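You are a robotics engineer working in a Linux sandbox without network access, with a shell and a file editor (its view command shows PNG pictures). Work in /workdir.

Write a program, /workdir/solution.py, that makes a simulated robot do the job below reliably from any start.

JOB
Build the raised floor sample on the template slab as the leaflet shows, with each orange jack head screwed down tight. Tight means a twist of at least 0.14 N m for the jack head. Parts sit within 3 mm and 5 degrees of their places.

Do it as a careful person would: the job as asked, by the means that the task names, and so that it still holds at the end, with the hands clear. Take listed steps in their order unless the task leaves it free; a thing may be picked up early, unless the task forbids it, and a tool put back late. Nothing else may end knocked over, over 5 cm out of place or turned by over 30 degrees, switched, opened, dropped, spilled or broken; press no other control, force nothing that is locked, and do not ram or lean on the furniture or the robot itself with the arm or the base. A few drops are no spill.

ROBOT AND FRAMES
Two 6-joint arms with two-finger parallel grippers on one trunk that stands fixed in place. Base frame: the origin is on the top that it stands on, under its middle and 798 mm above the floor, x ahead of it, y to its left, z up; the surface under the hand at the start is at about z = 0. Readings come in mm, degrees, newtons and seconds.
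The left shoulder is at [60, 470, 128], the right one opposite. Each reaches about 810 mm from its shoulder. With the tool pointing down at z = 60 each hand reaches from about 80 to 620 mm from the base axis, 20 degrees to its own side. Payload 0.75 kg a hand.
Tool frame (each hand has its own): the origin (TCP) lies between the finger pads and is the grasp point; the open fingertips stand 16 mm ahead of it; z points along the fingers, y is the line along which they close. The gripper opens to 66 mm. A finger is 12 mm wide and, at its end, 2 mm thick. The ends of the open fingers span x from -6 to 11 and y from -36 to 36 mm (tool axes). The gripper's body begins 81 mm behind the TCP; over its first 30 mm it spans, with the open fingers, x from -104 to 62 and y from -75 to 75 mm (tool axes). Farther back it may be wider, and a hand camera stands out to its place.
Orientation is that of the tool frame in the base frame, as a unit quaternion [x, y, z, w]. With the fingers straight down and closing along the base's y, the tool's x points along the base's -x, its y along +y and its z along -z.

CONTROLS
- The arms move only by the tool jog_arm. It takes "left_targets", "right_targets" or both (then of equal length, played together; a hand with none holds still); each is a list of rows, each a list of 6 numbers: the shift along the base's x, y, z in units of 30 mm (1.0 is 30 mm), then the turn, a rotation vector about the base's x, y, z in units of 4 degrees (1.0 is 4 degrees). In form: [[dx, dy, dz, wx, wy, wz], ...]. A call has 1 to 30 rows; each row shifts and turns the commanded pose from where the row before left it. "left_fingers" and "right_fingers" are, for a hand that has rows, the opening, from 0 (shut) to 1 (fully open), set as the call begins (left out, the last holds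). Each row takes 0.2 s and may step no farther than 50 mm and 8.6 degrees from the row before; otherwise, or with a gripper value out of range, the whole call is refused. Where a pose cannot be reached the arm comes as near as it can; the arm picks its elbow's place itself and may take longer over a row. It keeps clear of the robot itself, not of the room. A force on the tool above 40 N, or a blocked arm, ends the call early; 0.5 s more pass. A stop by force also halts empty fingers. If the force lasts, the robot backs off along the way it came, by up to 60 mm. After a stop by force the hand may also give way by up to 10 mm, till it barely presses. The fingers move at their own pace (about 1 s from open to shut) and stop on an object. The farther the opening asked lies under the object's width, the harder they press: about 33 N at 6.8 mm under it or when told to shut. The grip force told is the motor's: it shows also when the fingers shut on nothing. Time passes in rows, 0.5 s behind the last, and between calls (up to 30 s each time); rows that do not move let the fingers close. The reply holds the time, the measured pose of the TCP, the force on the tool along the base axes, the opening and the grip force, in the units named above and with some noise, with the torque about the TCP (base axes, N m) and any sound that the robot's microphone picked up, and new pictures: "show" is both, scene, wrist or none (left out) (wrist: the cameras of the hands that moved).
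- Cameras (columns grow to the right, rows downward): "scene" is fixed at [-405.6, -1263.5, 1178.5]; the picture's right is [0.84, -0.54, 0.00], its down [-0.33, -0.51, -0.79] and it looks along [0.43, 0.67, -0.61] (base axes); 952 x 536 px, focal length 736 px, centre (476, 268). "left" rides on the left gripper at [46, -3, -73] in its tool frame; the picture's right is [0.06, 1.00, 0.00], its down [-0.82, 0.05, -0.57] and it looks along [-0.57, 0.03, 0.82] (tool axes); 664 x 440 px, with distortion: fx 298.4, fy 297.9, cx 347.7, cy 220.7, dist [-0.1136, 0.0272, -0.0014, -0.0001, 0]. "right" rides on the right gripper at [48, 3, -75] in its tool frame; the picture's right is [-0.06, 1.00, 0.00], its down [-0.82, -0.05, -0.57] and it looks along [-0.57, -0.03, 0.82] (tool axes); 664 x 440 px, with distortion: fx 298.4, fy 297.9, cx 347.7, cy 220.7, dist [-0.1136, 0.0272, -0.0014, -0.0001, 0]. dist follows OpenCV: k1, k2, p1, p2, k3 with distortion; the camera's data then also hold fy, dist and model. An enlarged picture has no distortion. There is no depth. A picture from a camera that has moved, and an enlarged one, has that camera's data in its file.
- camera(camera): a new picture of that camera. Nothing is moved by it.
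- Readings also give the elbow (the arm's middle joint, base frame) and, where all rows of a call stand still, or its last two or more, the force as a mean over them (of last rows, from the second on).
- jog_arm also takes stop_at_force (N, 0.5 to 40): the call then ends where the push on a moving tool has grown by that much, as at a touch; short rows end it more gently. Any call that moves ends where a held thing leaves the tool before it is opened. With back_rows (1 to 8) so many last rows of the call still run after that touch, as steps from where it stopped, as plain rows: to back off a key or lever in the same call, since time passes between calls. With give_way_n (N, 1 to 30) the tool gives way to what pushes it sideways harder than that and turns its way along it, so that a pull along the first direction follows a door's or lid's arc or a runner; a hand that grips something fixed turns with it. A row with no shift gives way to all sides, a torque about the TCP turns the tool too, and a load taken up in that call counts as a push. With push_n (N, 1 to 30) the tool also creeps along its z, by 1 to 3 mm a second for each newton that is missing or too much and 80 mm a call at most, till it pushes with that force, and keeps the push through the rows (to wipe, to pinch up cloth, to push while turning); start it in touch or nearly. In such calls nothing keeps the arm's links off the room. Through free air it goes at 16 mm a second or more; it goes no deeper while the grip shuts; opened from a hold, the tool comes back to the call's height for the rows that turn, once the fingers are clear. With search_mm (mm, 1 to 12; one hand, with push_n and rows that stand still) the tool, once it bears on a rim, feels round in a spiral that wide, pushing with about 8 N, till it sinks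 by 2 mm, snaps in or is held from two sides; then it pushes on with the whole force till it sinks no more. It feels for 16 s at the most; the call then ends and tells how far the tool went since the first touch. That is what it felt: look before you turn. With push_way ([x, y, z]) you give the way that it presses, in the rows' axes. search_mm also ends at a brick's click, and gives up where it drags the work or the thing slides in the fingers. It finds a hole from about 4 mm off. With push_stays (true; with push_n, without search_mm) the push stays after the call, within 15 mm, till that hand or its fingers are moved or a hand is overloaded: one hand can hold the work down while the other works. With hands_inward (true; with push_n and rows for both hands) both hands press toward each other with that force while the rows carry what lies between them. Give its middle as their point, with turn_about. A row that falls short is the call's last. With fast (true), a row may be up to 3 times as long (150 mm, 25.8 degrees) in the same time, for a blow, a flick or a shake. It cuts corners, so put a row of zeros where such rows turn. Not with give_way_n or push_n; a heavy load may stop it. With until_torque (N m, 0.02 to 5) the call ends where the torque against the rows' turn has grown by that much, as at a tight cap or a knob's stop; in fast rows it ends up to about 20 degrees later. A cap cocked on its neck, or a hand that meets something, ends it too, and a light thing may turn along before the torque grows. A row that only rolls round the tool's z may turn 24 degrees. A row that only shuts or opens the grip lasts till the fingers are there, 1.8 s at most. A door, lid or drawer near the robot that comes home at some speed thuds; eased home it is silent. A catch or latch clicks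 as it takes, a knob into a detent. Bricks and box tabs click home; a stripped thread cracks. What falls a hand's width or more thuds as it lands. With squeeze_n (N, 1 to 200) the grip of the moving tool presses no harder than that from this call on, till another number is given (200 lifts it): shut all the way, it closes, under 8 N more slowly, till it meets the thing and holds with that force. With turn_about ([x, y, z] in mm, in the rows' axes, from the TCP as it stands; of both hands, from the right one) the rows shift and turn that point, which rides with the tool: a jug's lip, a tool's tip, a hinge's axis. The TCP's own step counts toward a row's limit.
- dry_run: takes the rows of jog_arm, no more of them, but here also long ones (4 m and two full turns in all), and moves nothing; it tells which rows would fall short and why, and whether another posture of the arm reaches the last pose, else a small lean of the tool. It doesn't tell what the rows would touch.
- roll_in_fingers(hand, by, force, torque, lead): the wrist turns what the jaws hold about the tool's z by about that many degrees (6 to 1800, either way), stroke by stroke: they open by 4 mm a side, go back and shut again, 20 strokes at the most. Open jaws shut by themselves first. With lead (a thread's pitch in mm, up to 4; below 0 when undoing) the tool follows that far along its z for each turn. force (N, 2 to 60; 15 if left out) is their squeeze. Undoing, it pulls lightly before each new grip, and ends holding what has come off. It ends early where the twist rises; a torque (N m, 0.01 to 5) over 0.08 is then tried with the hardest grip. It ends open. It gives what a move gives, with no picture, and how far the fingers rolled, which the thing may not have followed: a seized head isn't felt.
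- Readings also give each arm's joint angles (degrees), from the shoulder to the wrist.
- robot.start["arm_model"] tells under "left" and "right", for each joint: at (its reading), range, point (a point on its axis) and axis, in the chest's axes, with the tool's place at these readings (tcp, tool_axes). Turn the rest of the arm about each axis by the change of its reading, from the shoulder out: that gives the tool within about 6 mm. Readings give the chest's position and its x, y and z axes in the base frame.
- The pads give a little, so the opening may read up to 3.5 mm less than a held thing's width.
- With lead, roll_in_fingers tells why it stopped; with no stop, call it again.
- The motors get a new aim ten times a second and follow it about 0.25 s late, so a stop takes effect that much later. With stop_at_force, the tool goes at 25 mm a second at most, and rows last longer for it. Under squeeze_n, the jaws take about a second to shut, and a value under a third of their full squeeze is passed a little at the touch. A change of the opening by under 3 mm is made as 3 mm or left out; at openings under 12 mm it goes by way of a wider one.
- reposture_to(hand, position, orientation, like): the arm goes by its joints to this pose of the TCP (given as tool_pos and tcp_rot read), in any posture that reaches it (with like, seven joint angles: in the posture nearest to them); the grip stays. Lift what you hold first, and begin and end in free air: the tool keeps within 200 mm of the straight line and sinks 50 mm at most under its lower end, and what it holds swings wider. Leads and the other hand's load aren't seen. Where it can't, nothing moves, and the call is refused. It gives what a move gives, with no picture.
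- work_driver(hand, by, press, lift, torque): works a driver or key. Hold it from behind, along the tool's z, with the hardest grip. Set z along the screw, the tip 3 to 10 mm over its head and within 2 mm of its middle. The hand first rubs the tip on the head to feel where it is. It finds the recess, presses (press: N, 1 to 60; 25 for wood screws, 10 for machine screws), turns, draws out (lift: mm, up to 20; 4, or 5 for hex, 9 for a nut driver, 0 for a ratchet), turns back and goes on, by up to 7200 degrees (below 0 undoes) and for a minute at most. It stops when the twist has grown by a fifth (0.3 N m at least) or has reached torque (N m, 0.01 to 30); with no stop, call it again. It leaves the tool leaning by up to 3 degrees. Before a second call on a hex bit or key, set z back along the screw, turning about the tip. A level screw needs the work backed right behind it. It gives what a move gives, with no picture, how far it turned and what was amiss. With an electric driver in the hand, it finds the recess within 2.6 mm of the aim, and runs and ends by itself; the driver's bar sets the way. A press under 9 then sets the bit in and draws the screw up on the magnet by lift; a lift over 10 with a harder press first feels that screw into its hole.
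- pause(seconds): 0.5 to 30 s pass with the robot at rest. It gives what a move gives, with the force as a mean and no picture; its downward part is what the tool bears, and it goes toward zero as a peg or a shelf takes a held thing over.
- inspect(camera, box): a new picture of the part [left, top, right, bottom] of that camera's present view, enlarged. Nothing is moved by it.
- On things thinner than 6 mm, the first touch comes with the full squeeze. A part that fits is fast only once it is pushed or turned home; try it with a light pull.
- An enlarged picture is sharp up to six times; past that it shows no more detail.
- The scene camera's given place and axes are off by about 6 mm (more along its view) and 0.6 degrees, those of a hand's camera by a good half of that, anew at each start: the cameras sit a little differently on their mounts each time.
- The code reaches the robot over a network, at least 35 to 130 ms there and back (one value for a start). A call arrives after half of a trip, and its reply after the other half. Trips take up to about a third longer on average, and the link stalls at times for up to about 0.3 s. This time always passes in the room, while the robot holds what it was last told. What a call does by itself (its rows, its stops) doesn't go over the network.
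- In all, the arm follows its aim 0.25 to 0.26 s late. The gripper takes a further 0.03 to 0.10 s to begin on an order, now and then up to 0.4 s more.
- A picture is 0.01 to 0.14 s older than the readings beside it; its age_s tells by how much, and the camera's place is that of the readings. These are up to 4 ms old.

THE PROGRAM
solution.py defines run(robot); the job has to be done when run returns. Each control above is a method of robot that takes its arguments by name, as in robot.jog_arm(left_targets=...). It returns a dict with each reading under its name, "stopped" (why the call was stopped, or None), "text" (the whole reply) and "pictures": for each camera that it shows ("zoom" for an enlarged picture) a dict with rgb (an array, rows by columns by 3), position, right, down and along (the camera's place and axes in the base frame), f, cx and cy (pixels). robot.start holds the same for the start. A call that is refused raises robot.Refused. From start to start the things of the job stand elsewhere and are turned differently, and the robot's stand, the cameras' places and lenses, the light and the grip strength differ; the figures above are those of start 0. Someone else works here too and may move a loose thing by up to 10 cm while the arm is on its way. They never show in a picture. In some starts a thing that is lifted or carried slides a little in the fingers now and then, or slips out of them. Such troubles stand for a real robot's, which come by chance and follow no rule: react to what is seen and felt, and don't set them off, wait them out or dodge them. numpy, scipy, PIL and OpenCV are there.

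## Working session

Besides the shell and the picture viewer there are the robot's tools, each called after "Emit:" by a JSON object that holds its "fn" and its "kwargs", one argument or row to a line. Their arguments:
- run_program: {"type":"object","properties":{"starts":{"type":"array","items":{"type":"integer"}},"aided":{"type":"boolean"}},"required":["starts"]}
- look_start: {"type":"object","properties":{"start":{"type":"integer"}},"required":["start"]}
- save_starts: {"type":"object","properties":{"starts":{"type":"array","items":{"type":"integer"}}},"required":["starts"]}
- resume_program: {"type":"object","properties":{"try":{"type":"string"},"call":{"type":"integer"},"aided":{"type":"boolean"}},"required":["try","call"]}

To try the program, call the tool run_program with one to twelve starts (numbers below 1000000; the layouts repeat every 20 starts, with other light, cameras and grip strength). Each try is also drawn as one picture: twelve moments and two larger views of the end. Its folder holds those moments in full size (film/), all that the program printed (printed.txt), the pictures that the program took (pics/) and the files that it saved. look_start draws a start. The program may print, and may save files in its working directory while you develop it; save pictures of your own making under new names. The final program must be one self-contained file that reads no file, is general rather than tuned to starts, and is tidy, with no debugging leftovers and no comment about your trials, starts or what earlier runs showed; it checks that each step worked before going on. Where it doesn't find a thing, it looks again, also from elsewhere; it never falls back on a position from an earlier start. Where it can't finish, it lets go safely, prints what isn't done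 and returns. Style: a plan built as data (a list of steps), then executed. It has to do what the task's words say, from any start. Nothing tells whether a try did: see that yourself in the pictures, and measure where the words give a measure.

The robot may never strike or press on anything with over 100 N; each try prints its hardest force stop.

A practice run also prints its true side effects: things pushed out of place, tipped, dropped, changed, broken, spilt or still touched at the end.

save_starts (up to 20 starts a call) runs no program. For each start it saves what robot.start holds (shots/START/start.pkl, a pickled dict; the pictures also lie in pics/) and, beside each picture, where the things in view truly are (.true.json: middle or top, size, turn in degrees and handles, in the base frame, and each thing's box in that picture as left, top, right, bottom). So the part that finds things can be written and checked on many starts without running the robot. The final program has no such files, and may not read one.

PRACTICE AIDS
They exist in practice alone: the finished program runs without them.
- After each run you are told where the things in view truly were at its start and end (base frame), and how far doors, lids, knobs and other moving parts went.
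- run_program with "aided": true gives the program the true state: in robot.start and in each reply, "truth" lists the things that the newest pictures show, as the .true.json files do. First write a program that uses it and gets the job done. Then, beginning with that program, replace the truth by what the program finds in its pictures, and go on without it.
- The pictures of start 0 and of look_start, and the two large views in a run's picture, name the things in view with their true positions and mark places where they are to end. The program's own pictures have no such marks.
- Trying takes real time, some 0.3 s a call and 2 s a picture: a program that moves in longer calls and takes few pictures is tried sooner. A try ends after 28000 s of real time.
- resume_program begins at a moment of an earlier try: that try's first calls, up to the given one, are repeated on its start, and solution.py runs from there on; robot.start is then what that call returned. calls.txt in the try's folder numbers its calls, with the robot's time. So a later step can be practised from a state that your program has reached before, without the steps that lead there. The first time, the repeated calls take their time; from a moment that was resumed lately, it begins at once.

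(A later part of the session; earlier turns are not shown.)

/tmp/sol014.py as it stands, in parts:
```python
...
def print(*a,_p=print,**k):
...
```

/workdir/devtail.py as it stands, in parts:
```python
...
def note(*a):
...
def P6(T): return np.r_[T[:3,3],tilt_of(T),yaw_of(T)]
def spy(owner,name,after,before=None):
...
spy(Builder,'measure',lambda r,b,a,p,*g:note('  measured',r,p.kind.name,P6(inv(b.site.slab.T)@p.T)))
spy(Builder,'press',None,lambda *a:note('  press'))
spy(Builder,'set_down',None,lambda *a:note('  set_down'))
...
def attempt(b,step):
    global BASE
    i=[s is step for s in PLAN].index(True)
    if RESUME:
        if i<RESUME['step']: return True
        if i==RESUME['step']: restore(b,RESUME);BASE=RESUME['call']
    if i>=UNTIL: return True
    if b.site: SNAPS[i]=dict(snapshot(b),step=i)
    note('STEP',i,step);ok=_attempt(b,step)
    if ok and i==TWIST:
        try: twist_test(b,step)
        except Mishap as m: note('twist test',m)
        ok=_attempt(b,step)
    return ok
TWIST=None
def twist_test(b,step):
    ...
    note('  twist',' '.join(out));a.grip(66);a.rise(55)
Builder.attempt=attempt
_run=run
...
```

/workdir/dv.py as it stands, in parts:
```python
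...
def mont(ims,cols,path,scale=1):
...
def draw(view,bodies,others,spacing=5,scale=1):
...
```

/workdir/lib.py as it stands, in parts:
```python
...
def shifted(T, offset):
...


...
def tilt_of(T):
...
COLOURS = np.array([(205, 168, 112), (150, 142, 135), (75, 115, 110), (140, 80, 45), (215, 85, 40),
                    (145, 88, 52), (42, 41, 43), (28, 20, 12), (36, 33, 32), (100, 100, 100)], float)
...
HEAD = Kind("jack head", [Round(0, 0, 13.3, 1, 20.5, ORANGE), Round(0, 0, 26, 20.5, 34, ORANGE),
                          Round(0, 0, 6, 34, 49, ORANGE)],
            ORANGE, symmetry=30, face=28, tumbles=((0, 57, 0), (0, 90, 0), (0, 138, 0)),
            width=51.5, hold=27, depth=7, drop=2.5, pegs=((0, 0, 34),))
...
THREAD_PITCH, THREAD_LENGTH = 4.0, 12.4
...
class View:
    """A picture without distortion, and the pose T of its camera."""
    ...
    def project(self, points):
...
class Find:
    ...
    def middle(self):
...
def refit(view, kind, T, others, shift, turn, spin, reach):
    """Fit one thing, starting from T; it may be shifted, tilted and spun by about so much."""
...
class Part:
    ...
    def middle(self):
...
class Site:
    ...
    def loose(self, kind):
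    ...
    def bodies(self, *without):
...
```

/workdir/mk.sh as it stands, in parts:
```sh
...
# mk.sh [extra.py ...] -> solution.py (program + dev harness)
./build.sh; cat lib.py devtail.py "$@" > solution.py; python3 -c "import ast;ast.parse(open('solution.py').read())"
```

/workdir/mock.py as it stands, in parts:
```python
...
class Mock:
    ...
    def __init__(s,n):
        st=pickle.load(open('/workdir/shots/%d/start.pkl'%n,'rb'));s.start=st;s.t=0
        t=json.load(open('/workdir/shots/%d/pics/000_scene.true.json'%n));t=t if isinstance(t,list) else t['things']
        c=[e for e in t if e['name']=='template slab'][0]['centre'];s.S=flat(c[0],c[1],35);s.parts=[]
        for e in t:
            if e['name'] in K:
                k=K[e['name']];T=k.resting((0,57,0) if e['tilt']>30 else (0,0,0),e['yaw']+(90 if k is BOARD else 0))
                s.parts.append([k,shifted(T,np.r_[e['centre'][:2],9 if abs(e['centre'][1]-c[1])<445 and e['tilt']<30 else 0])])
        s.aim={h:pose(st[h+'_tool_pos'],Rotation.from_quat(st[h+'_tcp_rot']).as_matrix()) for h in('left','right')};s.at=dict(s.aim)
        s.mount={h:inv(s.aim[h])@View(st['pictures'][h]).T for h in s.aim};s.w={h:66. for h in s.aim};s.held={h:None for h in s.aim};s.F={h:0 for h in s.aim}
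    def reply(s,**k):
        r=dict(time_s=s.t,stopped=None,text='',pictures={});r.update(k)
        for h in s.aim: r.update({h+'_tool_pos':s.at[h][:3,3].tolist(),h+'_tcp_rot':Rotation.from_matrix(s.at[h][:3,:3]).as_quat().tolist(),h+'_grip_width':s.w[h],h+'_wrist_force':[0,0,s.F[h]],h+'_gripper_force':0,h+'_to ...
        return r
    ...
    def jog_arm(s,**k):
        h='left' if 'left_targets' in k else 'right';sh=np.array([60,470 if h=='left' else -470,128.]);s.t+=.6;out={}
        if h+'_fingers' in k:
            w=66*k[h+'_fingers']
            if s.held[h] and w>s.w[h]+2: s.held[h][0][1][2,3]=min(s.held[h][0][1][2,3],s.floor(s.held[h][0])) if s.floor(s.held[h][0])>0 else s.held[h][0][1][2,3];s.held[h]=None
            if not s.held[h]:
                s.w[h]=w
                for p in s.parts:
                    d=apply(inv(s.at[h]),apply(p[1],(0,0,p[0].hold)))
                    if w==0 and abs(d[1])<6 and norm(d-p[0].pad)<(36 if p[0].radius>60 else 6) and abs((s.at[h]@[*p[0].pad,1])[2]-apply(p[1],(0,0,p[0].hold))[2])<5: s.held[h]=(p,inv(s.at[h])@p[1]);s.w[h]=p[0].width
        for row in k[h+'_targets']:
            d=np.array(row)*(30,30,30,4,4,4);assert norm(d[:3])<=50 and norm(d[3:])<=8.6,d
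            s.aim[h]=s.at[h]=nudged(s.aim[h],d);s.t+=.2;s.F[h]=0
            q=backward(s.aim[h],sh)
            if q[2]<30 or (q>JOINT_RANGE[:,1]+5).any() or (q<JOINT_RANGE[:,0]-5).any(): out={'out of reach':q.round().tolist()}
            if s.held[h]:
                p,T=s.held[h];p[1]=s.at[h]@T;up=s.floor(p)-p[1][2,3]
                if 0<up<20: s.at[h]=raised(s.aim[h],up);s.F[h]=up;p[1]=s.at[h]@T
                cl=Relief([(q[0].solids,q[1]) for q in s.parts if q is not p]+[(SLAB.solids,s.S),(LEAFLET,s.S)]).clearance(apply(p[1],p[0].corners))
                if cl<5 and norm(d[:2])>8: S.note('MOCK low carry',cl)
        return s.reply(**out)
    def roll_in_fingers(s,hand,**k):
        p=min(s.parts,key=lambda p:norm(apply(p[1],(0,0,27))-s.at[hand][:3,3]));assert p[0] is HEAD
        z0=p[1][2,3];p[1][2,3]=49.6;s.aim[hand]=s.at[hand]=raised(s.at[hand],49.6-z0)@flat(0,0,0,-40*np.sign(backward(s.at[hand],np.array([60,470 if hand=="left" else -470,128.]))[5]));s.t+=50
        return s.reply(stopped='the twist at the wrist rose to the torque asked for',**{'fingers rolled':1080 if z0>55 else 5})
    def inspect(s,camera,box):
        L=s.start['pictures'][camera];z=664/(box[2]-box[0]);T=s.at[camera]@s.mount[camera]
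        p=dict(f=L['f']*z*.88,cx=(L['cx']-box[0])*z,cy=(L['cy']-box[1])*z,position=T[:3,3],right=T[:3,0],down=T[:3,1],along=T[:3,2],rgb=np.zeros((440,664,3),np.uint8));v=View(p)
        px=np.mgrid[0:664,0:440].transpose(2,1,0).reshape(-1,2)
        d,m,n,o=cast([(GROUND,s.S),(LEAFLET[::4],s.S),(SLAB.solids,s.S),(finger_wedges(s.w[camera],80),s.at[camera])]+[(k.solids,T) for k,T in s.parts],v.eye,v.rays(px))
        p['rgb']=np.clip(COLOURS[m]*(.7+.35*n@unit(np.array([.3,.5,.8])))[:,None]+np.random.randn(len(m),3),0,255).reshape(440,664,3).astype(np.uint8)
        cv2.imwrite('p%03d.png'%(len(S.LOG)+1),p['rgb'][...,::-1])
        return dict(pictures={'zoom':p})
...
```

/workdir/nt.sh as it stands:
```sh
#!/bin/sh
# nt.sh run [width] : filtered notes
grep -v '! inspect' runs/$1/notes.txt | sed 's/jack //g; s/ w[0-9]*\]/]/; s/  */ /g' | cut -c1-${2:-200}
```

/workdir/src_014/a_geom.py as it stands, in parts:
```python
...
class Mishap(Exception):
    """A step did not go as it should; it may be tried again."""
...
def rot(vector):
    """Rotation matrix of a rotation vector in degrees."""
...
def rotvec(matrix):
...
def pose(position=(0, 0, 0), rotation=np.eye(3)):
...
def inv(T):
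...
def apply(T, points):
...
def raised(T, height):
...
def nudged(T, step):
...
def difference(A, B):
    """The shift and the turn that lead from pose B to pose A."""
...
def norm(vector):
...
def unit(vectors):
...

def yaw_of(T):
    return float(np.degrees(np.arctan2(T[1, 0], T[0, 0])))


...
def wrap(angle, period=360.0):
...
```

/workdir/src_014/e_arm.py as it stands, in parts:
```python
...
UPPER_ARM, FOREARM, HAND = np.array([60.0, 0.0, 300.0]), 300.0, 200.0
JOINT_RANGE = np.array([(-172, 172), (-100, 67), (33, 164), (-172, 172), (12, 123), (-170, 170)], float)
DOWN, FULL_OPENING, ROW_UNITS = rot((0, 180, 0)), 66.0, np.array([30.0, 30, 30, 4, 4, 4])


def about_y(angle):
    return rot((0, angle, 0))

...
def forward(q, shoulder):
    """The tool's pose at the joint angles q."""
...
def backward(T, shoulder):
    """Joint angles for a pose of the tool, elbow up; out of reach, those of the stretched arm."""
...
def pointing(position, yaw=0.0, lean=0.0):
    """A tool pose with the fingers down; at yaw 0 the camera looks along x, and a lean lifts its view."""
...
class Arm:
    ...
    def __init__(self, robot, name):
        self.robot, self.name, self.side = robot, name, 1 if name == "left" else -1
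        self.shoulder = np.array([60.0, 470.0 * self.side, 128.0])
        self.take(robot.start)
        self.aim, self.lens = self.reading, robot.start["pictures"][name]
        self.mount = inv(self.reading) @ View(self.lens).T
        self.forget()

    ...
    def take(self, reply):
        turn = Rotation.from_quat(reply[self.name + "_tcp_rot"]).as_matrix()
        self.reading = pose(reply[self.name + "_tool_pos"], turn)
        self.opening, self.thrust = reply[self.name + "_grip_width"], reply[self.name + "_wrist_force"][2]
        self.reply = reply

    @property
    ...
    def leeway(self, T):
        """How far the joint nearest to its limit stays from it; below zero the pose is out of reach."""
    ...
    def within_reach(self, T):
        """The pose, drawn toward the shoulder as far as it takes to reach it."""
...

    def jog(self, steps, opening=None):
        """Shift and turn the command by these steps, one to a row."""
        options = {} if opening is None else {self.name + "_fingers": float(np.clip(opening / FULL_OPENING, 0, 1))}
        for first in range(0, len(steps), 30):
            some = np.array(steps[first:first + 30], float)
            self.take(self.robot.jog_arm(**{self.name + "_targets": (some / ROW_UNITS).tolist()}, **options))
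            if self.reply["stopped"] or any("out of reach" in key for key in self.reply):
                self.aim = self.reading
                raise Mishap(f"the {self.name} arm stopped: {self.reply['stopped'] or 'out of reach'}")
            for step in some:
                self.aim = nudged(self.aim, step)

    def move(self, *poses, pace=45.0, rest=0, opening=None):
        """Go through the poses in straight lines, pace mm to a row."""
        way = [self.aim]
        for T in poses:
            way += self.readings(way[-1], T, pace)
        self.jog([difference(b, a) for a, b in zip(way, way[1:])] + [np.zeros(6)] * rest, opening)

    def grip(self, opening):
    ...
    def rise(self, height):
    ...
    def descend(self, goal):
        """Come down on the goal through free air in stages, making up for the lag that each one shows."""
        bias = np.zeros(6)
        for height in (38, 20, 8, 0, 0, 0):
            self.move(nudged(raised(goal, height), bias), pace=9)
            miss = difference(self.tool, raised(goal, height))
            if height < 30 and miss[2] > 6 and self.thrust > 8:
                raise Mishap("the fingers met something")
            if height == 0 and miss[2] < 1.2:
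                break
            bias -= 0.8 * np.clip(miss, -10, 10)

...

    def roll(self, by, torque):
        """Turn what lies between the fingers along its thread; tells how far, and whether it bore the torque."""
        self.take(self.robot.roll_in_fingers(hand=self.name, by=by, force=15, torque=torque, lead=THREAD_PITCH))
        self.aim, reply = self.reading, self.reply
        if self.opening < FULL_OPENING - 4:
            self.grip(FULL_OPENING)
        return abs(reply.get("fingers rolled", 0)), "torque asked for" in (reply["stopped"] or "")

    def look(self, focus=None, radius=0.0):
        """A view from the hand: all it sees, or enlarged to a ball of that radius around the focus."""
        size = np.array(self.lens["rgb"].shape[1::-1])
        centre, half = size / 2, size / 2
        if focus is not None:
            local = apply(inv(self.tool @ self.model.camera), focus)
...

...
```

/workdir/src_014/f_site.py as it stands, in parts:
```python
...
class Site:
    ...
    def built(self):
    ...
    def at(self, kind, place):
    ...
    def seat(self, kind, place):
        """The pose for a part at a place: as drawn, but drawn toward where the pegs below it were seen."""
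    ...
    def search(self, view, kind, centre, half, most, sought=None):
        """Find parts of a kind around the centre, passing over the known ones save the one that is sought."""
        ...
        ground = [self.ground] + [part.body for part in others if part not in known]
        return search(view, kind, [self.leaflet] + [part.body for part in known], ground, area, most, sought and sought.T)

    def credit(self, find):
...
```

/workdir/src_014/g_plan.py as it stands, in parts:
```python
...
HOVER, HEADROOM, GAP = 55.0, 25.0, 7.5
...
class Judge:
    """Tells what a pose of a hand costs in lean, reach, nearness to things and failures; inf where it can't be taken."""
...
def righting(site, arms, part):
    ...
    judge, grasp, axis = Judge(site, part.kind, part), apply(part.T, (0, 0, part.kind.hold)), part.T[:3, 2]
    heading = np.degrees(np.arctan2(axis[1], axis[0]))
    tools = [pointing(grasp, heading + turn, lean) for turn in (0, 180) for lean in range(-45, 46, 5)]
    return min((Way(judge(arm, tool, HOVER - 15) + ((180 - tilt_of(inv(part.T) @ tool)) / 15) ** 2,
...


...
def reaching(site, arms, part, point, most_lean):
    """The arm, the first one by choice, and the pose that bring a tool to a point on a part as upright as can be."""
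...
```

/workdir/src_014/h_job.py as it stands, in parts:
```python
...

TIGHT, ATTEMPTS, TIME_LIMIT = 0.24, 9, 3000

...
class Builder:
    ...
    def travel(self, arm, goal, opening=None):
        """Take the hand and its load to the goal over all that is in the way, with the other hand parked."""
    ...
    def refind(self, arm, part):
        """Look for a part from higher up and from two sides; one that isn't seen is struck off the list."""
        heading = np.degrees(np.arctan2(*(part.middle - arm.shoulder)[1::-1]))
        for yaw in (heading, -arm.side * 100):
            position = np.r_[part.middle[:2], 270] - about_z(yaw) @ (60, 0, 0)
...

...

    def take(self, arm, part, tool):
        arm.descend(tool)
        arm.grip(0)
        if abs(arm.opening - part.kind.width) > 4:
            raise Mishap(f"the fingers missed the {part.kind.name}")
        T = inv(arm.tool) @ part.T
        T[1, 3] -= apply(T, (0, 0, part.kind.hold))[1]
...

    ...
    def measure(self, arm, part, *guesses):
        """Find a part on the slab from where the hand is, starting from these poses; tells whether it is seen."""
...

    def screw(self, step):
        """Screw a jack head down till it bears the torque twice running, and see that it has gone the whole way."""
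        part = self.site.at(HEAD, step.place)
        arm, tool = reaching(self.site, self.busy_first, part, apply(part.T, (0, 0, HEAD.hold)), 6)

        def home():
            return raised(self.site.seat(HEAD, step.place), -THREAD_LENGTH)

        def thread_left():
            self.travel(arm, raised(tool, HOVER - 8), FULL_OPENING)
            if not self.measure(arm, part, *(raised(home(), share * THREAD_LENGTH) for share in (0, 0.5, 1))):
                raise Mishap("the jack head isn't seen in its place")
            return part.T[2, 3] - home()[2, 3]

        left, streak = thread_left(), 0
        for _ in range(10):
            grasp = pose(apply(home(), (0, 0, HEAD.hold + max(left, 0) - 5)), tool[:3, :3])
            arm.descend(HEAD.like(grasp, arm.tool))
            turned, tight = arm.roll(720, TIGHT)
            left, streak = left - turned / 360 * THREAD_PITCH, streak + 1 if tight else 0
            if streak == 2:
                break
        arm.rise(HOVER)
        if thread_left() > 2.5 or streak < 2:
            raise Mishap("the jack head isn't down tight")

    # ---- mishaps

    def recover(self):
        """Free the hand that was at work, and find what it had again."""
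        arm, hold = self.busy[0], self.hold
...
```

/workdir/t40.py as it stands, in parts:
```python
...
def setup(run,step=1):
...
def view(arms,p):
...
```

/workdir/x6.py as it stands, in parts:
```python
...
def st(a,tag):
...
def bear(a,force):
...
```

```bash
cd /workdir && python3 - <<'E'
import re
def sub(f,a,b):
    s=open(f).read();assert s.count(a)==1,(f,a,s.count(a));open(f,'w').write(s.replace(a,b))
e='src/e_arm.py'
sub(e,'''DOWN, FULL_OPENING, ROW_UNITS = rot((0, 180, 0)), 66.0, np.array([30.0, 30, 30, 4, 4, 4])
''','''DOWN, FULL_OPENING, ROW_UNITS = rot((0, 180, 0)), 66.0, np.array([30.0, 30, 30, 4, 4, 4])
JOINT_STIFFNESS = 4800.0    # N mm for each degree, at the shoulder and the elbow
PRELOAD = 14.0              # N that keep a foot in its pocket while its head is turned
FREE_TWIST, TIGHT_TWIST = 0.11, 0.33    # N m as the wrist reads them, its own friction included
''')
sub(e,'''        self.aim, self.lens = self.reading, robot.start["pictures"][name]
''','''        hangs = norm(rotvec(self.reading[:3, :3] @ DOWN.T)) < 3     # then it is commanded straight down, and sags
        self.aim = pose(self.reading[:3, 3], DOWN) if hangs else self.reading
        self.lens = robot.start["pictures"][name]
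''')
sub(e,'''        self.reply = reply
''','''        self.twist, self.reply = reply[self.name + "_torque"][2], reply
''')
sub(e,'''    def jog(self, steps, opening=None):
        """Shift and turn the command by these steps, one to a row."""
        options = {} if opening is None else {self.name + "_fingers": float(np.clip(opening / FULL_OPENING, 0, 1))}
''','''    def jog(self, steps, opening=None, **options):
        """Shift and turn the command by these steps, one to a row; tells whether no awaited torque has ended them."""
        if opening is not None:
            options[self.name + "_fingers"] = float(np.clip(opening / FULL_OPENING, 0, 1))
''')
sub(e,'''                self.aim = self.reading
                raise Mishap(f"the {self.name} arm stopped: {self.reply['stopped'] or 'out of reach'}")
            for step in some:
                self.aim = nudged(self.aim, step)

    def move(self, *poses, pace=45.0, rest=0, opening=None):
''','''                self.aim, why = self.reading, self.reply["stopped"] or "out of reach"
                if "until_torque" in options and "torque" in why:
                    return False
                raise Mishap(f"the {self.name} arm stopped: {why}")
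            for step in some:
                self.aim = nudged(self.aim, step)
        return True

    def move(self, *poses, pace=45.0, rest=0, **options):
''')
sub(e,'''        self.jog([difference(b, a) for a, b in zip(way, way[1:])] + [np.zeros(6)] * rest, opening)
''','''        return self.jog([difference(b, a) for a, b in zip(way, way[1:])] + [np.zeros(6)] * rest, **options)
''')
sub(e,'''            self.move(nudged(raised(goal, height), bias), pace=9)
            miss = difference(self.tool, raised(goal, height))
''','''            stage = self.within_reach(raised(goal, height))
            self.move(self.within_reach(nudged(stage, bias)), pace=9)
            miss = difference(self.tool, stage)
''')
s=open(e).read()
a=s.index('    def roll(self');b=s.index('    def look(self')
s=s[:a]+'''    def bear(self, force):
        """Bend shoulder and elbow alone, so that a tool that is held up presses straight down with that much more."""
        q = backward(self.aim, self.shoulder)
        levers = norm((self.reading[:3, 3] - self.shoulder)[:2]), FOREARM * np.sin(np.radians(q[1] + q[2]))
        q[1:3] += force * np.array(levers) / JOINT_STIFFNESS
        self.jog([difference(forward(q, self.shoulder), self.aim) / 3] * 3)

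    def turn(self, angle, **options):
        """Turn the tool clockwise about the upright, the command keeping its lead on it."""
        start, lead = self.tool, difference(self.command, self.tool)
        angles = np.linspace(0, angle, 1 + int(np.ceil(angle / 5)))[1:]
        return self.move(*(nudged(nudged(start, np.r_[np.zeros(5), -a]), lead) for a in angles), **options)

    def stroke(self, sweep):
        """Screw what the fingers hold on by up to sweep degrees, in small steps wherever it may resist.

        Tells how far it went, and whether it has become tight.
        """
        start, turned, easy = yaw_of(self.tool), 0.0, 0
        self.bear(PRELOAD)
        for _ in range(50):
            easy = easy + 1 if self.twist < FREE_TWIST else 0
            if easy < 4:
                self.turn(3)
            elif not self.turn(sweep - turned, until_torque=0.15):
                self.bear(PRELOAD)
                easy = 0
            turned = wrap(start - yaw_of(self.tool) - sweep / 2) + sweep / 2
            if self.twist > TIGHT_TWIST or turned > sweep - 4:
                break
        tight = self.twist > TIGHT_TWIST
        self.bear(-0.6 * PRELOAD)
        return turned, tight

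'''+s[b:]
open(e,'w').write(s)

g='src/g_plan.py'
open(g,'a').write('''

def winding(site, arms, part):
    """The arm, its first pose and the angle of the strokes for a jack head; at far reach they are short and lean."""
    judge, point = Judge(site, part.kind, part, *site.built()), apply(part.T, (0, 0, part.kind.hold))
    for (lean, sweep), arm in itertools.product(((0, 300), (3, 120), (6, 120), (10, 100)), arms):
        heading = heading_of(point - arm.shoulder)
        tools = [pointing(point, heading + turn, lean) for turn in np.linspace(sweep / 2, -sweep / 2, 7)]
        if all(judge(arm, tool, 20) < np.inf and arm.leeway(tool) > 6 for tool in tools):
            return arm, tools[0], sweep
    raise Mishap(f"no hand can turn the {part.kind.name}")
''')
sub(g,'''    heading = np.degrees(np.arctan2(axis[1], axis[0]))
    tools = [pointing(grasp, heading + turn, lean)''','''    tools = [pointing(grasp, heading_of(axis) + turn, lean)''')
sub('src/a_geom.py','''def yaw_of(T):
    return float(np.degrees(np.arctan2(T[1, 0], T[0, 0])))
''','''def heading_of(vector):
    return float(np.degrees(np.arctan2(vector[1], vector[0])))


def yaw_of(T):
    return heading_of(T[:, 0])
''')
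h='src/h_job.py'
sub(h,'''        heading = np.degrees(np.arctan2(*(part.middle - arm.shoulder)[1::-1]))
        for yaw in (heading, -arm.side * 100):''','''        for yaw in (heading_of(part.middle - arm.shoulder), -arm.side * 100):''')
sub(h,'TIGHT, ATTEMPTS, TIME_LIMIT = 0.24, 9, 3000','ATTEMPTS, TIME_LIMIT = 9, 3000')
sub(h,'''    def take(self, arm, part, tool):
        arm.descend(tool)
        arm.grip(0)
        if abs(arm.opening - part.kind.width) > 4:
            raise Mishap(f"the fingers missed the {part.kind.name}")
''','''    def seize(self, arm, kind, tool):
        arm.descend(tool)
        arm.grip(0)
        if abs(arm.opening - kind.width) > 4:
            raise Mishap(f"the fingers missed the {kind.name}")

    def take(self, arm, part, tool):
        self.seize(arm, part.kind, tool)
''')
s=open(h).read()
a=s.index('    def screw(self');b=s.index('    # ---- mishaps')
s=s[:a]+'''    def screw(self, step):
        """Screw a jack head down stroke by stroke till it is tight, and see that it has gone the whole way."""
        part = self.site.at(HEAD, step.place)
        arm, tool, sweep = winding(self.site, self.busy_first, part)
        _, lookout = reaching(self.site, [arm], part, tool[:3, 3], 10)

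        def home():
            return raised(self.site.seat(HEAD, step.place), -THREAD_LENGTH)

        def thread_left():
            self.travel(arm, raised(lookout, HOVER - 8), FULL_OPENING)
            if not self.measure(arm, part, *(raised(home(), share * THREAD_LENGTH) for share in (0, 0.5, 1))):
                raise Mishap("the jack head isn't seen in its place")
            return part.T[2, 3] - home()[2, 3]

        left, tight = thread_left(), False
        for _ in range(2 + 1300 // sweep):
            grasp = pose(apply(home(), (0, 0, HEAD.hold + max(left, 0) - 2)), tool[:3, :3])
            arm.move(arm.within_reach(raised(grasp, 42)))
            self.seize(arm, HEAD, grasp)
            turned, tight = arm.stroke(sweep)
            arm.grip(FULL_OPENING)
            arm.rise(HOVER)
            left -= turned / 360 * THREAD_PITCH
            if tight or left < -2.5:
                break
        if thread_left() > 2.5 or not tight:
            raise Mishap("the jack head isn't down tight")

'''+s[b:]
open(h,'w').write(s)
f='src/f_site.py'
sub(f,'''        return search(view, kind, [self.leaflet] + [part.body for part in known], ground, area, most, sought and sought.T)
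''','''        masked, twins = [self.leaflet] + [part.body for part in known], [part for part in others if part.kind is kind]
        return [find for find in search(view, kind, masked, ground, area, most, sought and sought.T)
                if all(norm(np.cross(twin.middle - view.eye, unit(find.middle - view.eye))) > 0.6 * kind.width
                       for twin in twins)]
''')
# harness
d='devtail.py'
s=open(d).read()
a=s.index("    if ok and i==TWIST:");b=s.index("Builder.attempt=attempt")
s=s[:a]+"    return ok\n"+s[b:]
s=s.replace("spy(Builder,'press',","""spy(None,'winding',lambda r,*_:note('  winding',r[0].name,P6(r[1]),r[2]))
_tw=[]
spy(Arm,'turn',lambda r,a,ang,**k:_tw.append('%d:%.2f,%.0f,%.1f'%(a.reply[a.name+'_joint angles'][6],a.twist,a.thrust,a.tool[2,3])))
spy(Arm,'stroke',lambda r,a,*_:note('  stroke',r[0],r[1],'w',a.opening,' '.join(_tw)),lambda a,*_:(_tw.clear(),_tw.append('z%.1f'%a.tool[2,3])))
spy(Builder,'press',""")
open(d,'w').write(s)
m='mock.py'
s=open(m).read()
a=s.index("    def roll_in_fingers");b=s.index("    def inspect")
s=s[:a]+s[b:]
s=s.replace("h+'_torque':[0,0,0]","h+'_torque':[0,0,s.M[h]]").replace("s.F={h:0 for h in s.aim}","s.F={h:0 for h in s.aim};s.M={h:0 for h in s.aim};s.screwing=False")
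s=s.replace("""            if s.held[h] and w>s.w[h]+2:""","""            if s.held[h] and w>s.w[h]+2 and s.screwing: s.held[h]=None;s.screwing=False;s.M[h]=0
            if s.held[h] and w>s.w[h]+2:""")
s=s.replace("s.held[h]=(p,inv(s.at[h])@p[1]);s.w[h]=p[0].width","s.held[h]=(p,inv(s.at[h])@p[1]);s.w[h]=p[0].width;s.screwing=p[0] is HEAD and p[1][2,3]>45")
s=s.replace("""            if s.held[h]:
                p,T=s.held[h];p[1]=s.at[h]@T;up""","""            if s.screwing:
                p,T=s.held[h];a=-d[5];room=(p[1][2,3]-49.6)*90;p[1]=nudged(p[1],np.r_[0,0,-min(a,room)/90,0,0,-min(a,room)]);s.at[h]=p[1]@inv(T)
                s.M[h]=s.M[h]+max(a-room,0)*.1
                if s.M[h]>k.get('until_torque',9): s.aim[h]=s.at[h];s.M[h]=0;return s.reply(stopped='the torque grew by the amount asked')
            elif s.held[h]:
                p,T=s.held[h];p[1]=s.at[h]@T;up""")
s=s.replace("s.at=dict(s.aim)\n        s.mount={h:inv(s.aim[h])@View(st['pictures'][h]).T for h in s.aim}","s.at=dict(s.aim)\n        s.mount={h:inv(s.aim[h])@View(st['pictures'][h]).T for h in s.aim};s.aim={h:pose(T[:3,3],DOWN) for h,T in s.aim.items()}")
open(m,'w').write(s)
E
./mk.sh; nproc; for n in 0 12 13 7; do OMP_NUM_THREADS=1 python3 mock.py $n >/dev/null 2>mock_$n.err & done; wait; cat mock_*.err; rm mock_*.err; for n in 12 13; do grep -E "MISHAP|winding|stroke|MOCK|END|Trace" mock/$n/notes.txt | cut -c1-170 | head -40; done
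```

```text
2
[198 t215 w167]   winding right [ 404.9 -175.3   88.9  180.    10.5] 300
[208 t227 w168] MISHAP  "/workdir/solution.py", line 1555, in screw
    turned, tight = arm.stroke(sweep)
  File "/workdir/solution.py", line 830, in stroke
[208 t227 w168] END
[198 t219 w175]   winding right [ 404.9 -225.3   88.8  180.     5.3] 300
[208 t231 w176] MISHAP  "/workdir/solution.py", line 1555, in screw
    turned, tight = arm.stroke(sweep)
  File "/workdir/solution.py", line 830, in stroke
[208 t231 w176] END
```

```bash
cd /workdir && cat t40.py t41.py
```

```text
# offline detector test on the survey pictures of real runs
import sys,dv,pickle,json,glob,time,numpy as np
import lib; from lib import *
np.set_printoptions(suppress=True,precision=2,linewidth=220)
K={'jack foot':FOOT,'jack head':HEAD,'pine batten':BATTEN,'drilled floorboard':BOARD}
def setup(run,step=1):
    L,P=dv.load(run);S=pickle.load(open(run+'/snaps.pkl','rb'));s=S[step]
    class R: pass
    r=R();r.start=dict(L[0][3]);r.start['pictures']={h:dv.pic(f'{run}/pics/000_{h}.png') for h in('left','right')}
    arms={}
    for h,(v,m,aim,g,lens) in zip(('right','left'),s['arms']):
        a=Arm(r,h);a.mount=m;a.model=Calibration(v,a.shoulder,m);a.gains=g;arms[h]=a
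    site=Site(s['ground']);site.slab.T=s['slab'];site.parts=[Part(LAYERS[p[0]],p[1],place=p[3] if len(p)>3 else p[2]) for p in s['parts']]
    return L,P,S,arms,site
def view(arms,p):
    a=arms[p['cam']];a.take(p['read']);return a.view_of(p)
def truth(run,site):
    n=int(run.split('start')[1])%20
    t=json.load(open('shots/%d/pics/000_scene.true.json'%n));t=t if isinstance(t,list) else t['things']
    c=[e for e in t if e['name']=='template slab'][0]['centre'];M=site.slab.T@inv(flat(c[0],c[1],35))
    return [(K[e['name']],apply(M,e['centre']),e['tilt']) for e in t if e['name'] in K]
if __name__=='__main__':
  kinds=[k for k in LAYERS if k.name[-4:] in sys.argv[1].split(',')];alls=[];fp=[]
  for run in sorted(glob.glob('runs/01[4-9]_*')):
    L,P,S,arms,site=setup(run);T=truth(run,site);c0=S[1]['call']
    ps=[p for p in P if p['n']>c0][:8]
    for k in kinds:
        tr=[t for t in T if t[0] is k];tab=np.zeros((len(tr),8));false=[]
        for j,p in enumerate(ps):
            v=view(arms,p)
            for f in site.search(v,k,v.eye+60*v.T[:3,2],380,4):
                d=[norm((f.middle-t[1])[:2]) for t in tr];i=int(np.argmin(d))
                if d[i]<28: tab[i,j]=max(tab[i,j],f.score*(1 if abs(tilt_of(f.T)-tr[i][2])<25 or k is FOOT and tr[i][2]>30 else .999))
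                elif f.score>.5: false.append(round(f.score,2))
        srt=-np.sort(-tab,axis=1)[:,:3];alls+=list(srt);fp+=false
        print(run[-2:],k.name[-4:],' | '.join('%s%s'%(' '.join('%2d'%(100*x) for x in r),'T' if t[2]>30 else 'B' if t[1][2]<k.middle[2]+6 else ' ') for r,t in zip(srt,tr)),'false',false,flush=True)
  alls=np.array(alls);print('mean',alls.mean(0),'min',alls.min(0),'fp',len(fp))
from t40 import *
L,P,S,arms,site=setup('runs/014_start58',11)
part=site.loose(HEAD)[0]
for p in P:
    if p['n'] in (455,457,459,465,467,469,495):
        v=view(arms,p)
        if p['n']==455:
            for x,y in[(340,160),(300,160),(340,135),(340,118),(250,170),(420,190),(350,290),(340,430),(340,195)]: print(v.image[y,x].round(),tone(v.image[y,x]))
        print(p['n'],[(round(f.likeness,2),round(f.support,2),f.middle.round(),round(tilt_of(f.T))) for f in site.search(v,HEAD,part.middle,130,3,part)])
```

```bash
cd /workdir && sed -i "s/h+'_torque':\[0,0,s.M\[h\]\]/h+'_torque':[0,0,s.M[h]],h+'_joint angles':np.r_[0,backward(s.at[h],np.array([60,470 if h=='left' else -470,128.]))]/" mock.py && sed -i "s#runs/01\[4-9\]_\*#runs/014_*#" t40.py && (OMP_NUM_THREADS=1 python3 mock.py 12 >/dev/null 2>&1 &) ; cat > t44.py <<'E'
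from t40 import *
L,P,S,arms,site=setup('runs/014_start58',11)
ims=[]
for p in P:
    if p['n'] in (455,457,459,465,467,469,495): ims.append(p['rgb'])
L,P,S,arms,site=setup('runs/014_start55',1)
ims+= [p['rgb'] for p in P if p['n']>S[1]['call']][6:8]
dv.mont(ims,3,'v/a.png',.8)
E
OMP_NUM_THREADS=1 python3 t44.py; ./nt.sh 014_start58 200 | grep -v refit | sed -n '/STEP 11/,$p' | head -60
```

```text
[453 t1039] STEP 11 set head at (-60, 95)
[453 t1039] way 0.25 left [401. 399. 9.8 54. 94.2] lean 0.0 0.0 yaw 60 -61 grip [ 0. 0. 27.] leeway 42.59 43.42
[453 t1039] righting 8.03 left lean 15.0 39.02
[455 t1045] search head 
[455 t1045] refind
[457 t1050] search head 
[459 t1053] search head 
[459 t1053] MISHAP a head isn't where it was [(0.52, 27), (0.35, 16)]
[463 t1059] search head 
[465 t1061] search head 0.54(0.67) [399. 418. 25.] t56
[467 t1064] search head 
[469 t1066] search head 
[472 t1072] search head 
[474 t1074] search head 
[476 t1077] search head 
[478 t1080] search head 
[478 t1080] has 4 batten [369. 156.] t1 | rboard [ 542. -152.] t0 | batten [ 361. -233.] t1 | rboard [547. 67.] t0
[480 t1082] search head 
[482 t1085] search head 0.60(0.71) [ 403. -134. 96.] t4
[484 t1088] search head 
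[486 t1090] search head 
[488 t1095] search head 
[490 t1098] search head 
[493 t1104] search head 0.63(0.72) [419. 74. 102.] t6
[495 t1107] search head 0.70(0.80) [400. 419. 24.] t53 | 0.60(0.72) [409. 56. 96.] t5
[497 t1109] search head 
[499 t1112] search head 
[501 t1117] search head 
[503 t1119] search head 
[503 t1119] has 5 batten [369. 156.] t1 | rboard [ 542. -152.] t0 | batten [ 361. -233.] t1 | rboard [547. 67.] t0 | k head [419. 74.] t6
[503 t1119] way 0.35 left [418. 76.3 77.5 6.3 0.1] lean 2.12 7.5 yaw -60 -61 grip [ 0. 0. 27.] leeway 32.59 48.07
[505 t1123] search head 
[505 t1123] refind
[507 t1125] search head 0.45(0.50) [416. 68. 96.] t6
[509 t1128] search head 0.61(0.78) [423. 62. 89.] t9
[509 t1128] way 0.43 left [422.5 66.7 63.9 9.9 -0. ] lean 2.5 7.5 yaw -90 -61 grip [ 0. 0. 27.] leeway 23.63 48.07
[511 t1130] search head 0.59(0.80) [422. 57. 77.] t7
[511 t1130] way 0.39 left [422.5 59.9 51.9 7.1 -0.2] lean 0.53 7.5 yaw -90 -61 grip [ 0. 0. 27.] leeway 27.98 48.07
[513 t1131] search head 0.58(0.79) [422. 56. 76.] t4
[518 t1136] down [ 0. 0.7 0.8 -0.2 -0.2 0.1] F 0.6
[520 t1139] took 51.0 31.5
[522 t1141] held True [ 1.1 -0.4 -0.8 -0.7 -3.6 0.1] w 51.0
[522 t1141] locate [(0.66, 144)] slab [359.9 -38.2 35. 0. -1. ] corr [ 0.2 0.2 0.3 -0.1 0.2 -0. ]
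[525 t1144] lower 28.44 1.2,0.8,37.2,0.7:-3 0.3,-2.2,33.3,0.2:0 0.6,-3.7,28.4,0.2:10
[528 t1146] held True [-0.7 0.1 -0.2 0.3 2.2 -0. ] w 51.0
[528 t1146] locate [(0.66, 124)] slab [359.8 -37.8 35. 0. -1.1] corr [ 0.2 0.2 0.1 -0.1 0.1 -0. ]
[532 t1150] lower 27.93 0.7,-1.5,28.6,0.3:-1 0.4,-0.8,28.8,0.2:4 1.0,-1.3,28.0,0.3:8 1.1,-1.6,27.9,0.2:10
[535 t1152] held True [-1.9 0.1 0.7 0.5 4. -0.1] w 51.0
[535 t1152] locate [(0.65, 131)] slab [359.7 -38.2 35. 0. -1. ] corr [ 0.1 0.2 0.2 -0.1 0.1 -0. ]
[539 t1156] lower 28.57 1.7,-2.3,30.6,0.4:0 1.1,-1.0,29.6,0.4:4 1.2,-1.5,29.0,0.3:7 1.6,-1.8,28.6,0.1:10
[542 t1158] held True [-0.8 0.1 -0.2 0.1 2.7 -0. ] w 51.0
[542 t1158] locate [(0.59, 125)] slab [360. -37.8 35. 0. -0.9] corr [ 0.1 0.2 0.3 -0.1 0.1 -0. ]
[546 t1162] lower 28.47 2.5,-1.5,29.3,0.4:-0 1.8,-0.8,29.0,0.4:4 2.2,-1.3,28.6,0.5:7 2.0,-1.1,28.5,0.6:10
[547 t1163] MISHAP the head doesn't go into its seat [(0.59, 125)]
[547 t1163] set_down
[547 t1163] setting_down 2.19 (array([305.4, 243. , 8. , 0. , -46.1]), 13.352057406051301)
[552 t1169] lower 28.1 1.0,-1.4,43.3,0.7:1 0.0,-0.8,36.9,-0.0:1 0.6,-0.4,29.6,0.2:1 1.3,-0.5,28.1,-0.3:17
[555 t1172] way 0.38 left [306.9 242.4 30.1 0.5 -46.4] lean 0.51 0.0 yaw -46 -31 grip [ 0. 0. 27.] leeway 40.69 43.4
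[557 t1174] search head 0.83(0.77) [308. 242. 55.] t0 | 0.83(0.77) [308. 242. 56.] t0
[561 t1178] down [ 0.3 0.7 -0.3 0.2 0.1 0.2] F 1.3
```

View /workdir/v/a.png

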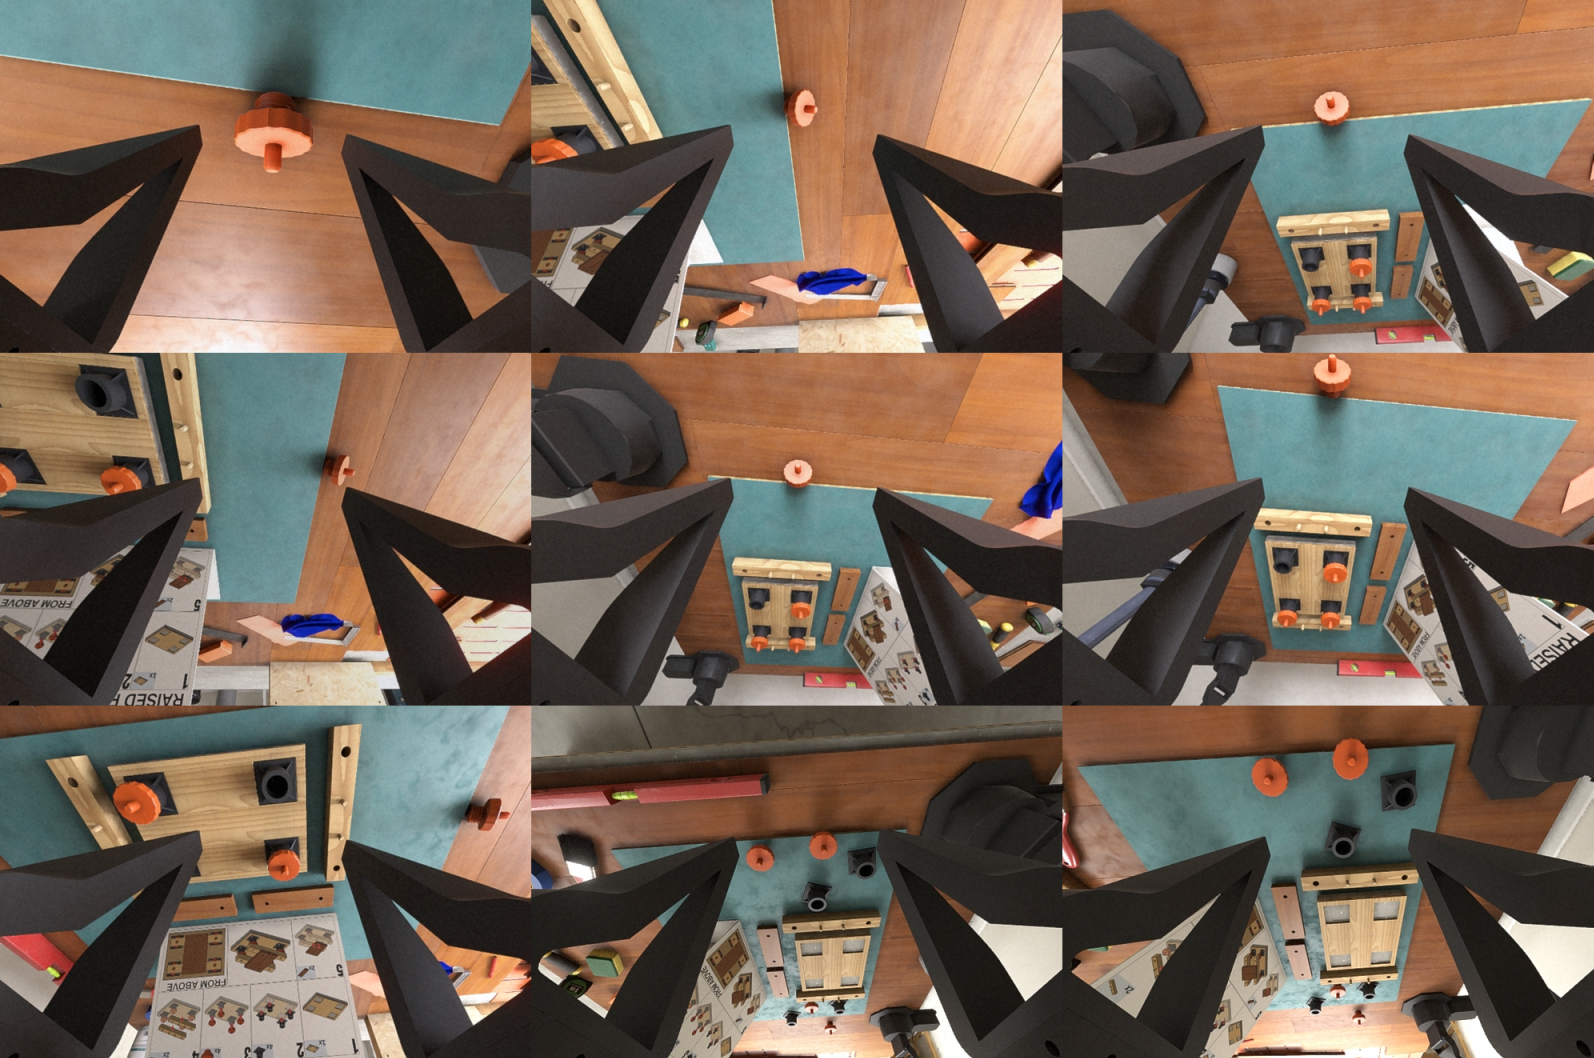

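```bash
cd /workdir && cat > t45.py <<'E'
import sys,lib
from t40 import *
CAP=float(sys.argv[1]);LOW=float(sys.argv[2])
def tone(rgb):
    r,g,b=np.moveaxis(rgb,-1,0)
    reddish=np.clip((0.5-(g-b)/np.maximum(r-b,1))/0.1,0,1)
    glare=np.maximum(np.minimum(r-CAP,(b-LOW*r)/(1-LOW)),0)*reddish
    logs=np.log(np.maximum(rgb-glare[...,None],0)+14.0)
    return np.stack([logs[...,0]-logs[...,1],logs[...,2]-logs[...,1],0.25*np.log(rgb+14.).mean(-1)],-1)
lib.tone=tone;lib.TONES=tone(COLOURS)
L,P,S,arms,site=setup('runs/014_start58',11)
part=site.loose(HEAD)[0]
for p in P:
    if p['n'] in (455,457,459,465,467,469,495):
        v=view(arms,p)
        print(p['n'],[(round(f.likeness,2),round(f.support,2),f.middle.round().tolist(),round(tilt_of(f.T))) for f in site.search(v,HEAD,part.middle,130,3,part)])
E
for c in "300 .19" "155 .19" "135 .19"; do echo $c; OMP_NUM_THREADS=1 python3 t45.py $c; done; grep -E "MISHAP|winding|stroke|MOCK|END|Trace" mock/12/notes.txt | cut -c1-170 | head -40
```

```text
300 .19
455 [(0.38, 0.52, [398.0, 418.0, 27.0], 54), (0.52, 0.35, [398.0, 408.0, 21.0], 89)]
457 [(0.21, 0.52, [399.0, 418.0, 22.0], 54)]
459 [(-0.07, 0.35, [398.0, 418.0, 26.0], 54)]
465 [(0.51, 0.68, [399.0, 418.0, 25.0], 57), (0.49, 0.63, [399.0, 419.0, 25.0], 55)]
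467 [(-0.15, 0.29, [399.0, 419.0, 25.0], 54)]
469 [(0.22, 0.49, [399.0, 418.0, 20.0], 54)]
495 [(0.7, 0.82, [399.0, 418.0, 25.0], 53), (0.7, 0.8, [400.0, 420.0, 24.0], 54)]
155 .19
455 [(0.65, 0.7, [398.0, 418.0, 26.0], 55), (0.65, 0.69, [398.0, 418.0, 26.0], 55)]
457 [(0.58, 0.54, [399.0, 415.0, 21.0], 93), (0.49, 0.62, [398.0, 418.0, 28.0], 55)]
459 [(0.12, 0.36, [398.0, 418.0, 26.0], 54)]
465 [(0.6, 0.71, [399.0, 419.0, 25.0], 55), (0.61, 0.64, [399.0, 418.0, 25.0], 56)]
467 [(-0.01, 0.29, [399.0, 419.0, 25.0], 54)]
469 [(0.46, 0.49, [398.0, 419.0, 27.0], 55), (0.51, 0.41, [397.0, 416.0, 25.0], 92)]
495 [(0.7, 0.82, [399.0, 418.0, 25.0], 53), (0.7, 0.8, [400.0, 420.0, 24.0], 54)]
135 .19
455 [(0.68, 0.7, [398.0, 418.0, 26.0], 55), (0.68, 0.7, [398.0, 418.0, 26.0], 55)]
457 [(0.62, 0.56, [399.0, 415.0, 21.0], 93), (0.53, 0.65, [398.0, 418.0, 27.0], 55)]
459 [(0.46, 0.32, [447.0, 422.0, 24.0], 57), (0.17, 0.37, [398.0, 418.0, 26.0], 54)]
465 [(0.64, 0.74, [399.0, 419.0, 24.0], 55), (0.64, 0.66, [399.0, 418.0, 25.0], 55)]
467 [(0.47, 0.2, [447.0, 426.0, 26.0], 138), (0.05, 0.29, [399.0, 419.0, 25.0], 54)]
469 [(0.48, 0.51, [398.0, 419.0, 26.0], 55), (0.51, 0.44, [397.0, 416.0, 25.0], 92), (0.47, 0.24, [445.0, 417.0, 24.0], 57)]
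495 [(0.71, 0.81, [399.0, 418.0, 25.0], 53), (0.71, 0.8, [400.0, 420.0, 24.0], 54), (0.71, 0.8, [400.0, 420.0, 24.0], 54)]
```

```bash
cd /workdir && cat > t46.py <<'E'
from t40 import *
L,P,S,arms,site=setup('runs/014_start58',11)
part=site.loose(HEAD)[0];ims=[]
for p in P:
    if p['n'] in (455,459,467,469):
        v=view(arms,p);c=v.project(np.array([398,418,26.])).astype(int);print(p['n'],c,arms[p['cam']].gains)
        for d in [(-9,3),(9,5),(0,10),(-30,0),(30,0)]: print('  ',p['rgb'][c[1]+d[1],c[0]+d[0]],v.image[c[1]+d[1],c[0]+d[0]].round())
        r=70 if p['n']==455 else 35
        T=shifted(part.T,np.array([398,418,26.])-part.middle);T,s=refit(v,HEAD,T,site.bodies(part),5,3,8,9)
        im=dv.draw(v,[(HEAD.solids,T)],site.bodies(part),4,scale=4)
        ims.append(cv2.resize(im[max(4*(c[1]-r),0):4*(c[1]+r),4*(c[0]-r):4*(c[0]+r)],(400,400)))
dv.mont(ims,4,'v/a.png')
E
OMP_NUM_THREADS=1 python3 t46.py;  grep -E "MISHAP|winding|stroke|MOCK|END|Trace" mock/12/notes.txt | cut -c1-170 | head -40
```

```text
455 [342 166] [0.98 0.99 1.03]
   [245 176 139] [242. 176. 143.]
   [248 174 135] [242. 170. 135.]
   [247 136  91] [236. 133.  93.]
   [248 184 149] [243. 182. 150.]
   [236 127  80] [228. 130.  88.]
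459 [336 136] [0.98 0.99 1.03]
   [250 195 166] [245. 194. 169.]
   [252 209 181] [247. 207. 185.]
   [251 207 177] [247. 206. 182.]
   [150  92  57] [147.  91.  59.]
   [151  92  56] [148.  90.  57.]
467 [332 151] [0.98 0.99 1.03]
   [244 202 176] [240. 201. 180.]
   [248 207 184] [241. 206. 187.]
   [253 206 182] [244. 201. 180.]
   [146  86  53] [141.  85.  54.]
   [163  99  59] [160. 100.  62.]
469 [336  30] [0.98 0.99 1.03]
   [255 199 159] [249. 195. 160.]
   [255 198 159] [247. 187. 152.]
   [160  64  30] [159.  67.  33.]
   [159 100  66] [157. 101.  69.]
   [174 110  74] [171. 111.  78.]
```

View /workdir/v/a.png

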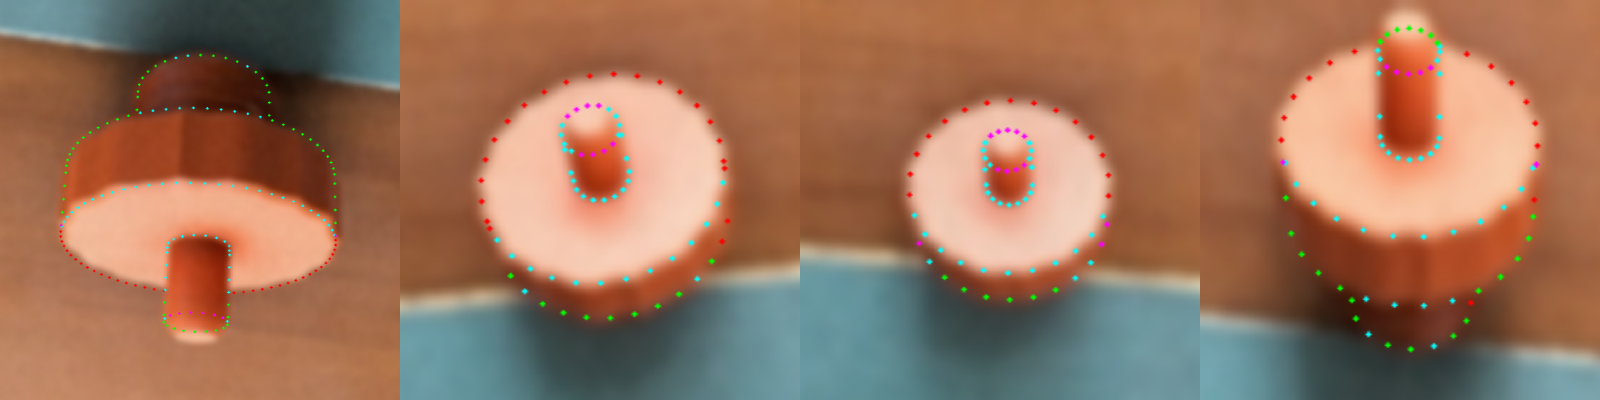

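```bash
cd /workdir && python3 - <<'E'
s=open('t45.py').read()
s=s.replace("    glare=","    r=r+reddish*np.maximum(r-200,0)**2/float(sys.argv[3]);rgb0=rgb;rgb=np.stack([r,g,b],-1)\n    glare=").replace("np.log(rgb+14.)","np.log(rgb0+14.)")
open('t45.py','w').write(s)
E
for c in "150 .19 50" "150 .19 35"; do echo $c; OMP_NUM_THREADS=1 python3 t45.py $c; done; cat mock/12/notes.txt | tail -3 | cut -c1-200; ps aux | grep mock.py | head -3
```

```text
150 .19 50
455 [(0.79, 0.77, [398.0, 418.0, 26.0], 55), (0.78, 0.77, [398.0, 418.0, 26.0], 55)]
457 [(0.78, 0.79, [398.0, 418.0, 26.0], 55), (0.77, 0.78, [398.0, 418.0, 27.0], 56)]
459 [(0.72, 0.76, [398.0, 418.0, 25.0], 56), (0.71, 0.75, [398.0, 418.0, 25.0], 55)]
465 [(0.63, 0.74, [399.0, 419.0, 24.0], 55), (0.63, 0.72, [399.0, 418.0, 26.0], 56)]
467 [(0.45, 0.68, [399.0, 418.0, 25.0], 54), (0.47, 0.62, [398.0, 417.0, 23.0], 56)]
469 [(0.74, 0.76, [399.0, 419.0, 24.0], 56), (0.74, 0.74, [399.0, 419.0, 24.0], 55)]
495 [(0.67, 0.81, [399.0, 418.0, 25.0], 53), (0.67, 0.8, [400.0, 420.0, 24.0], 54), (0.67, 0.8, [400.0, 420.0, 24.0], 54)]
150 .19 35
455 [(0.79, 0.77, [398.0, 418.0, 26.0], 55), (0.79, 0.77, [398.0, 418.0, 26.0], 55)]
457 [(0.78, 0.79, [398.0, 418.0, 26.0], 56), (0.78, 0.79, [398.0, 418.0, 26.0], 55)]
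459 [(0.73, 0.76, [398.0, 418.0, 25.0], 56), (0.73, 0.75, [398.0, 418.0, 25.0], 55)]
465 [(0.64, 0.74, [399.0, 419.0, 24.0], 55), (0.64, 0.72, [399.0, 418.0, 25.0], 56)]
467 [(0.6, 0.66, [399.0, 418.0, 20.0], 1), (0.61, 0.74, [399.0, 418.0, 24.0], 55)]
469 [(0.75, 0.76, [399.0, 419.0, 24.0], 56), (0.74, 0.74, [399.0, 419.0, 24.0], 55)]
495 [(0.65, 0.81, [399.0, 418.0, 25.0], 53), (0.65, 0.8, [400.0, 420.0, 24.0], 54)]
[546 t756 w89]    search jack head 0.83(0.81) [323. 323.  33.] t0 | 0.83(0.81) [323. 323.  33.] t0
[550 t760 w89]   down [-0.  0. -0.  0.  0. -0.] F 0
[552 t762 w90]   took 51.5 0
agent     5450  0.0  0.0   4320  2660 ?        S    18:29   0:00 grep mock.py
```

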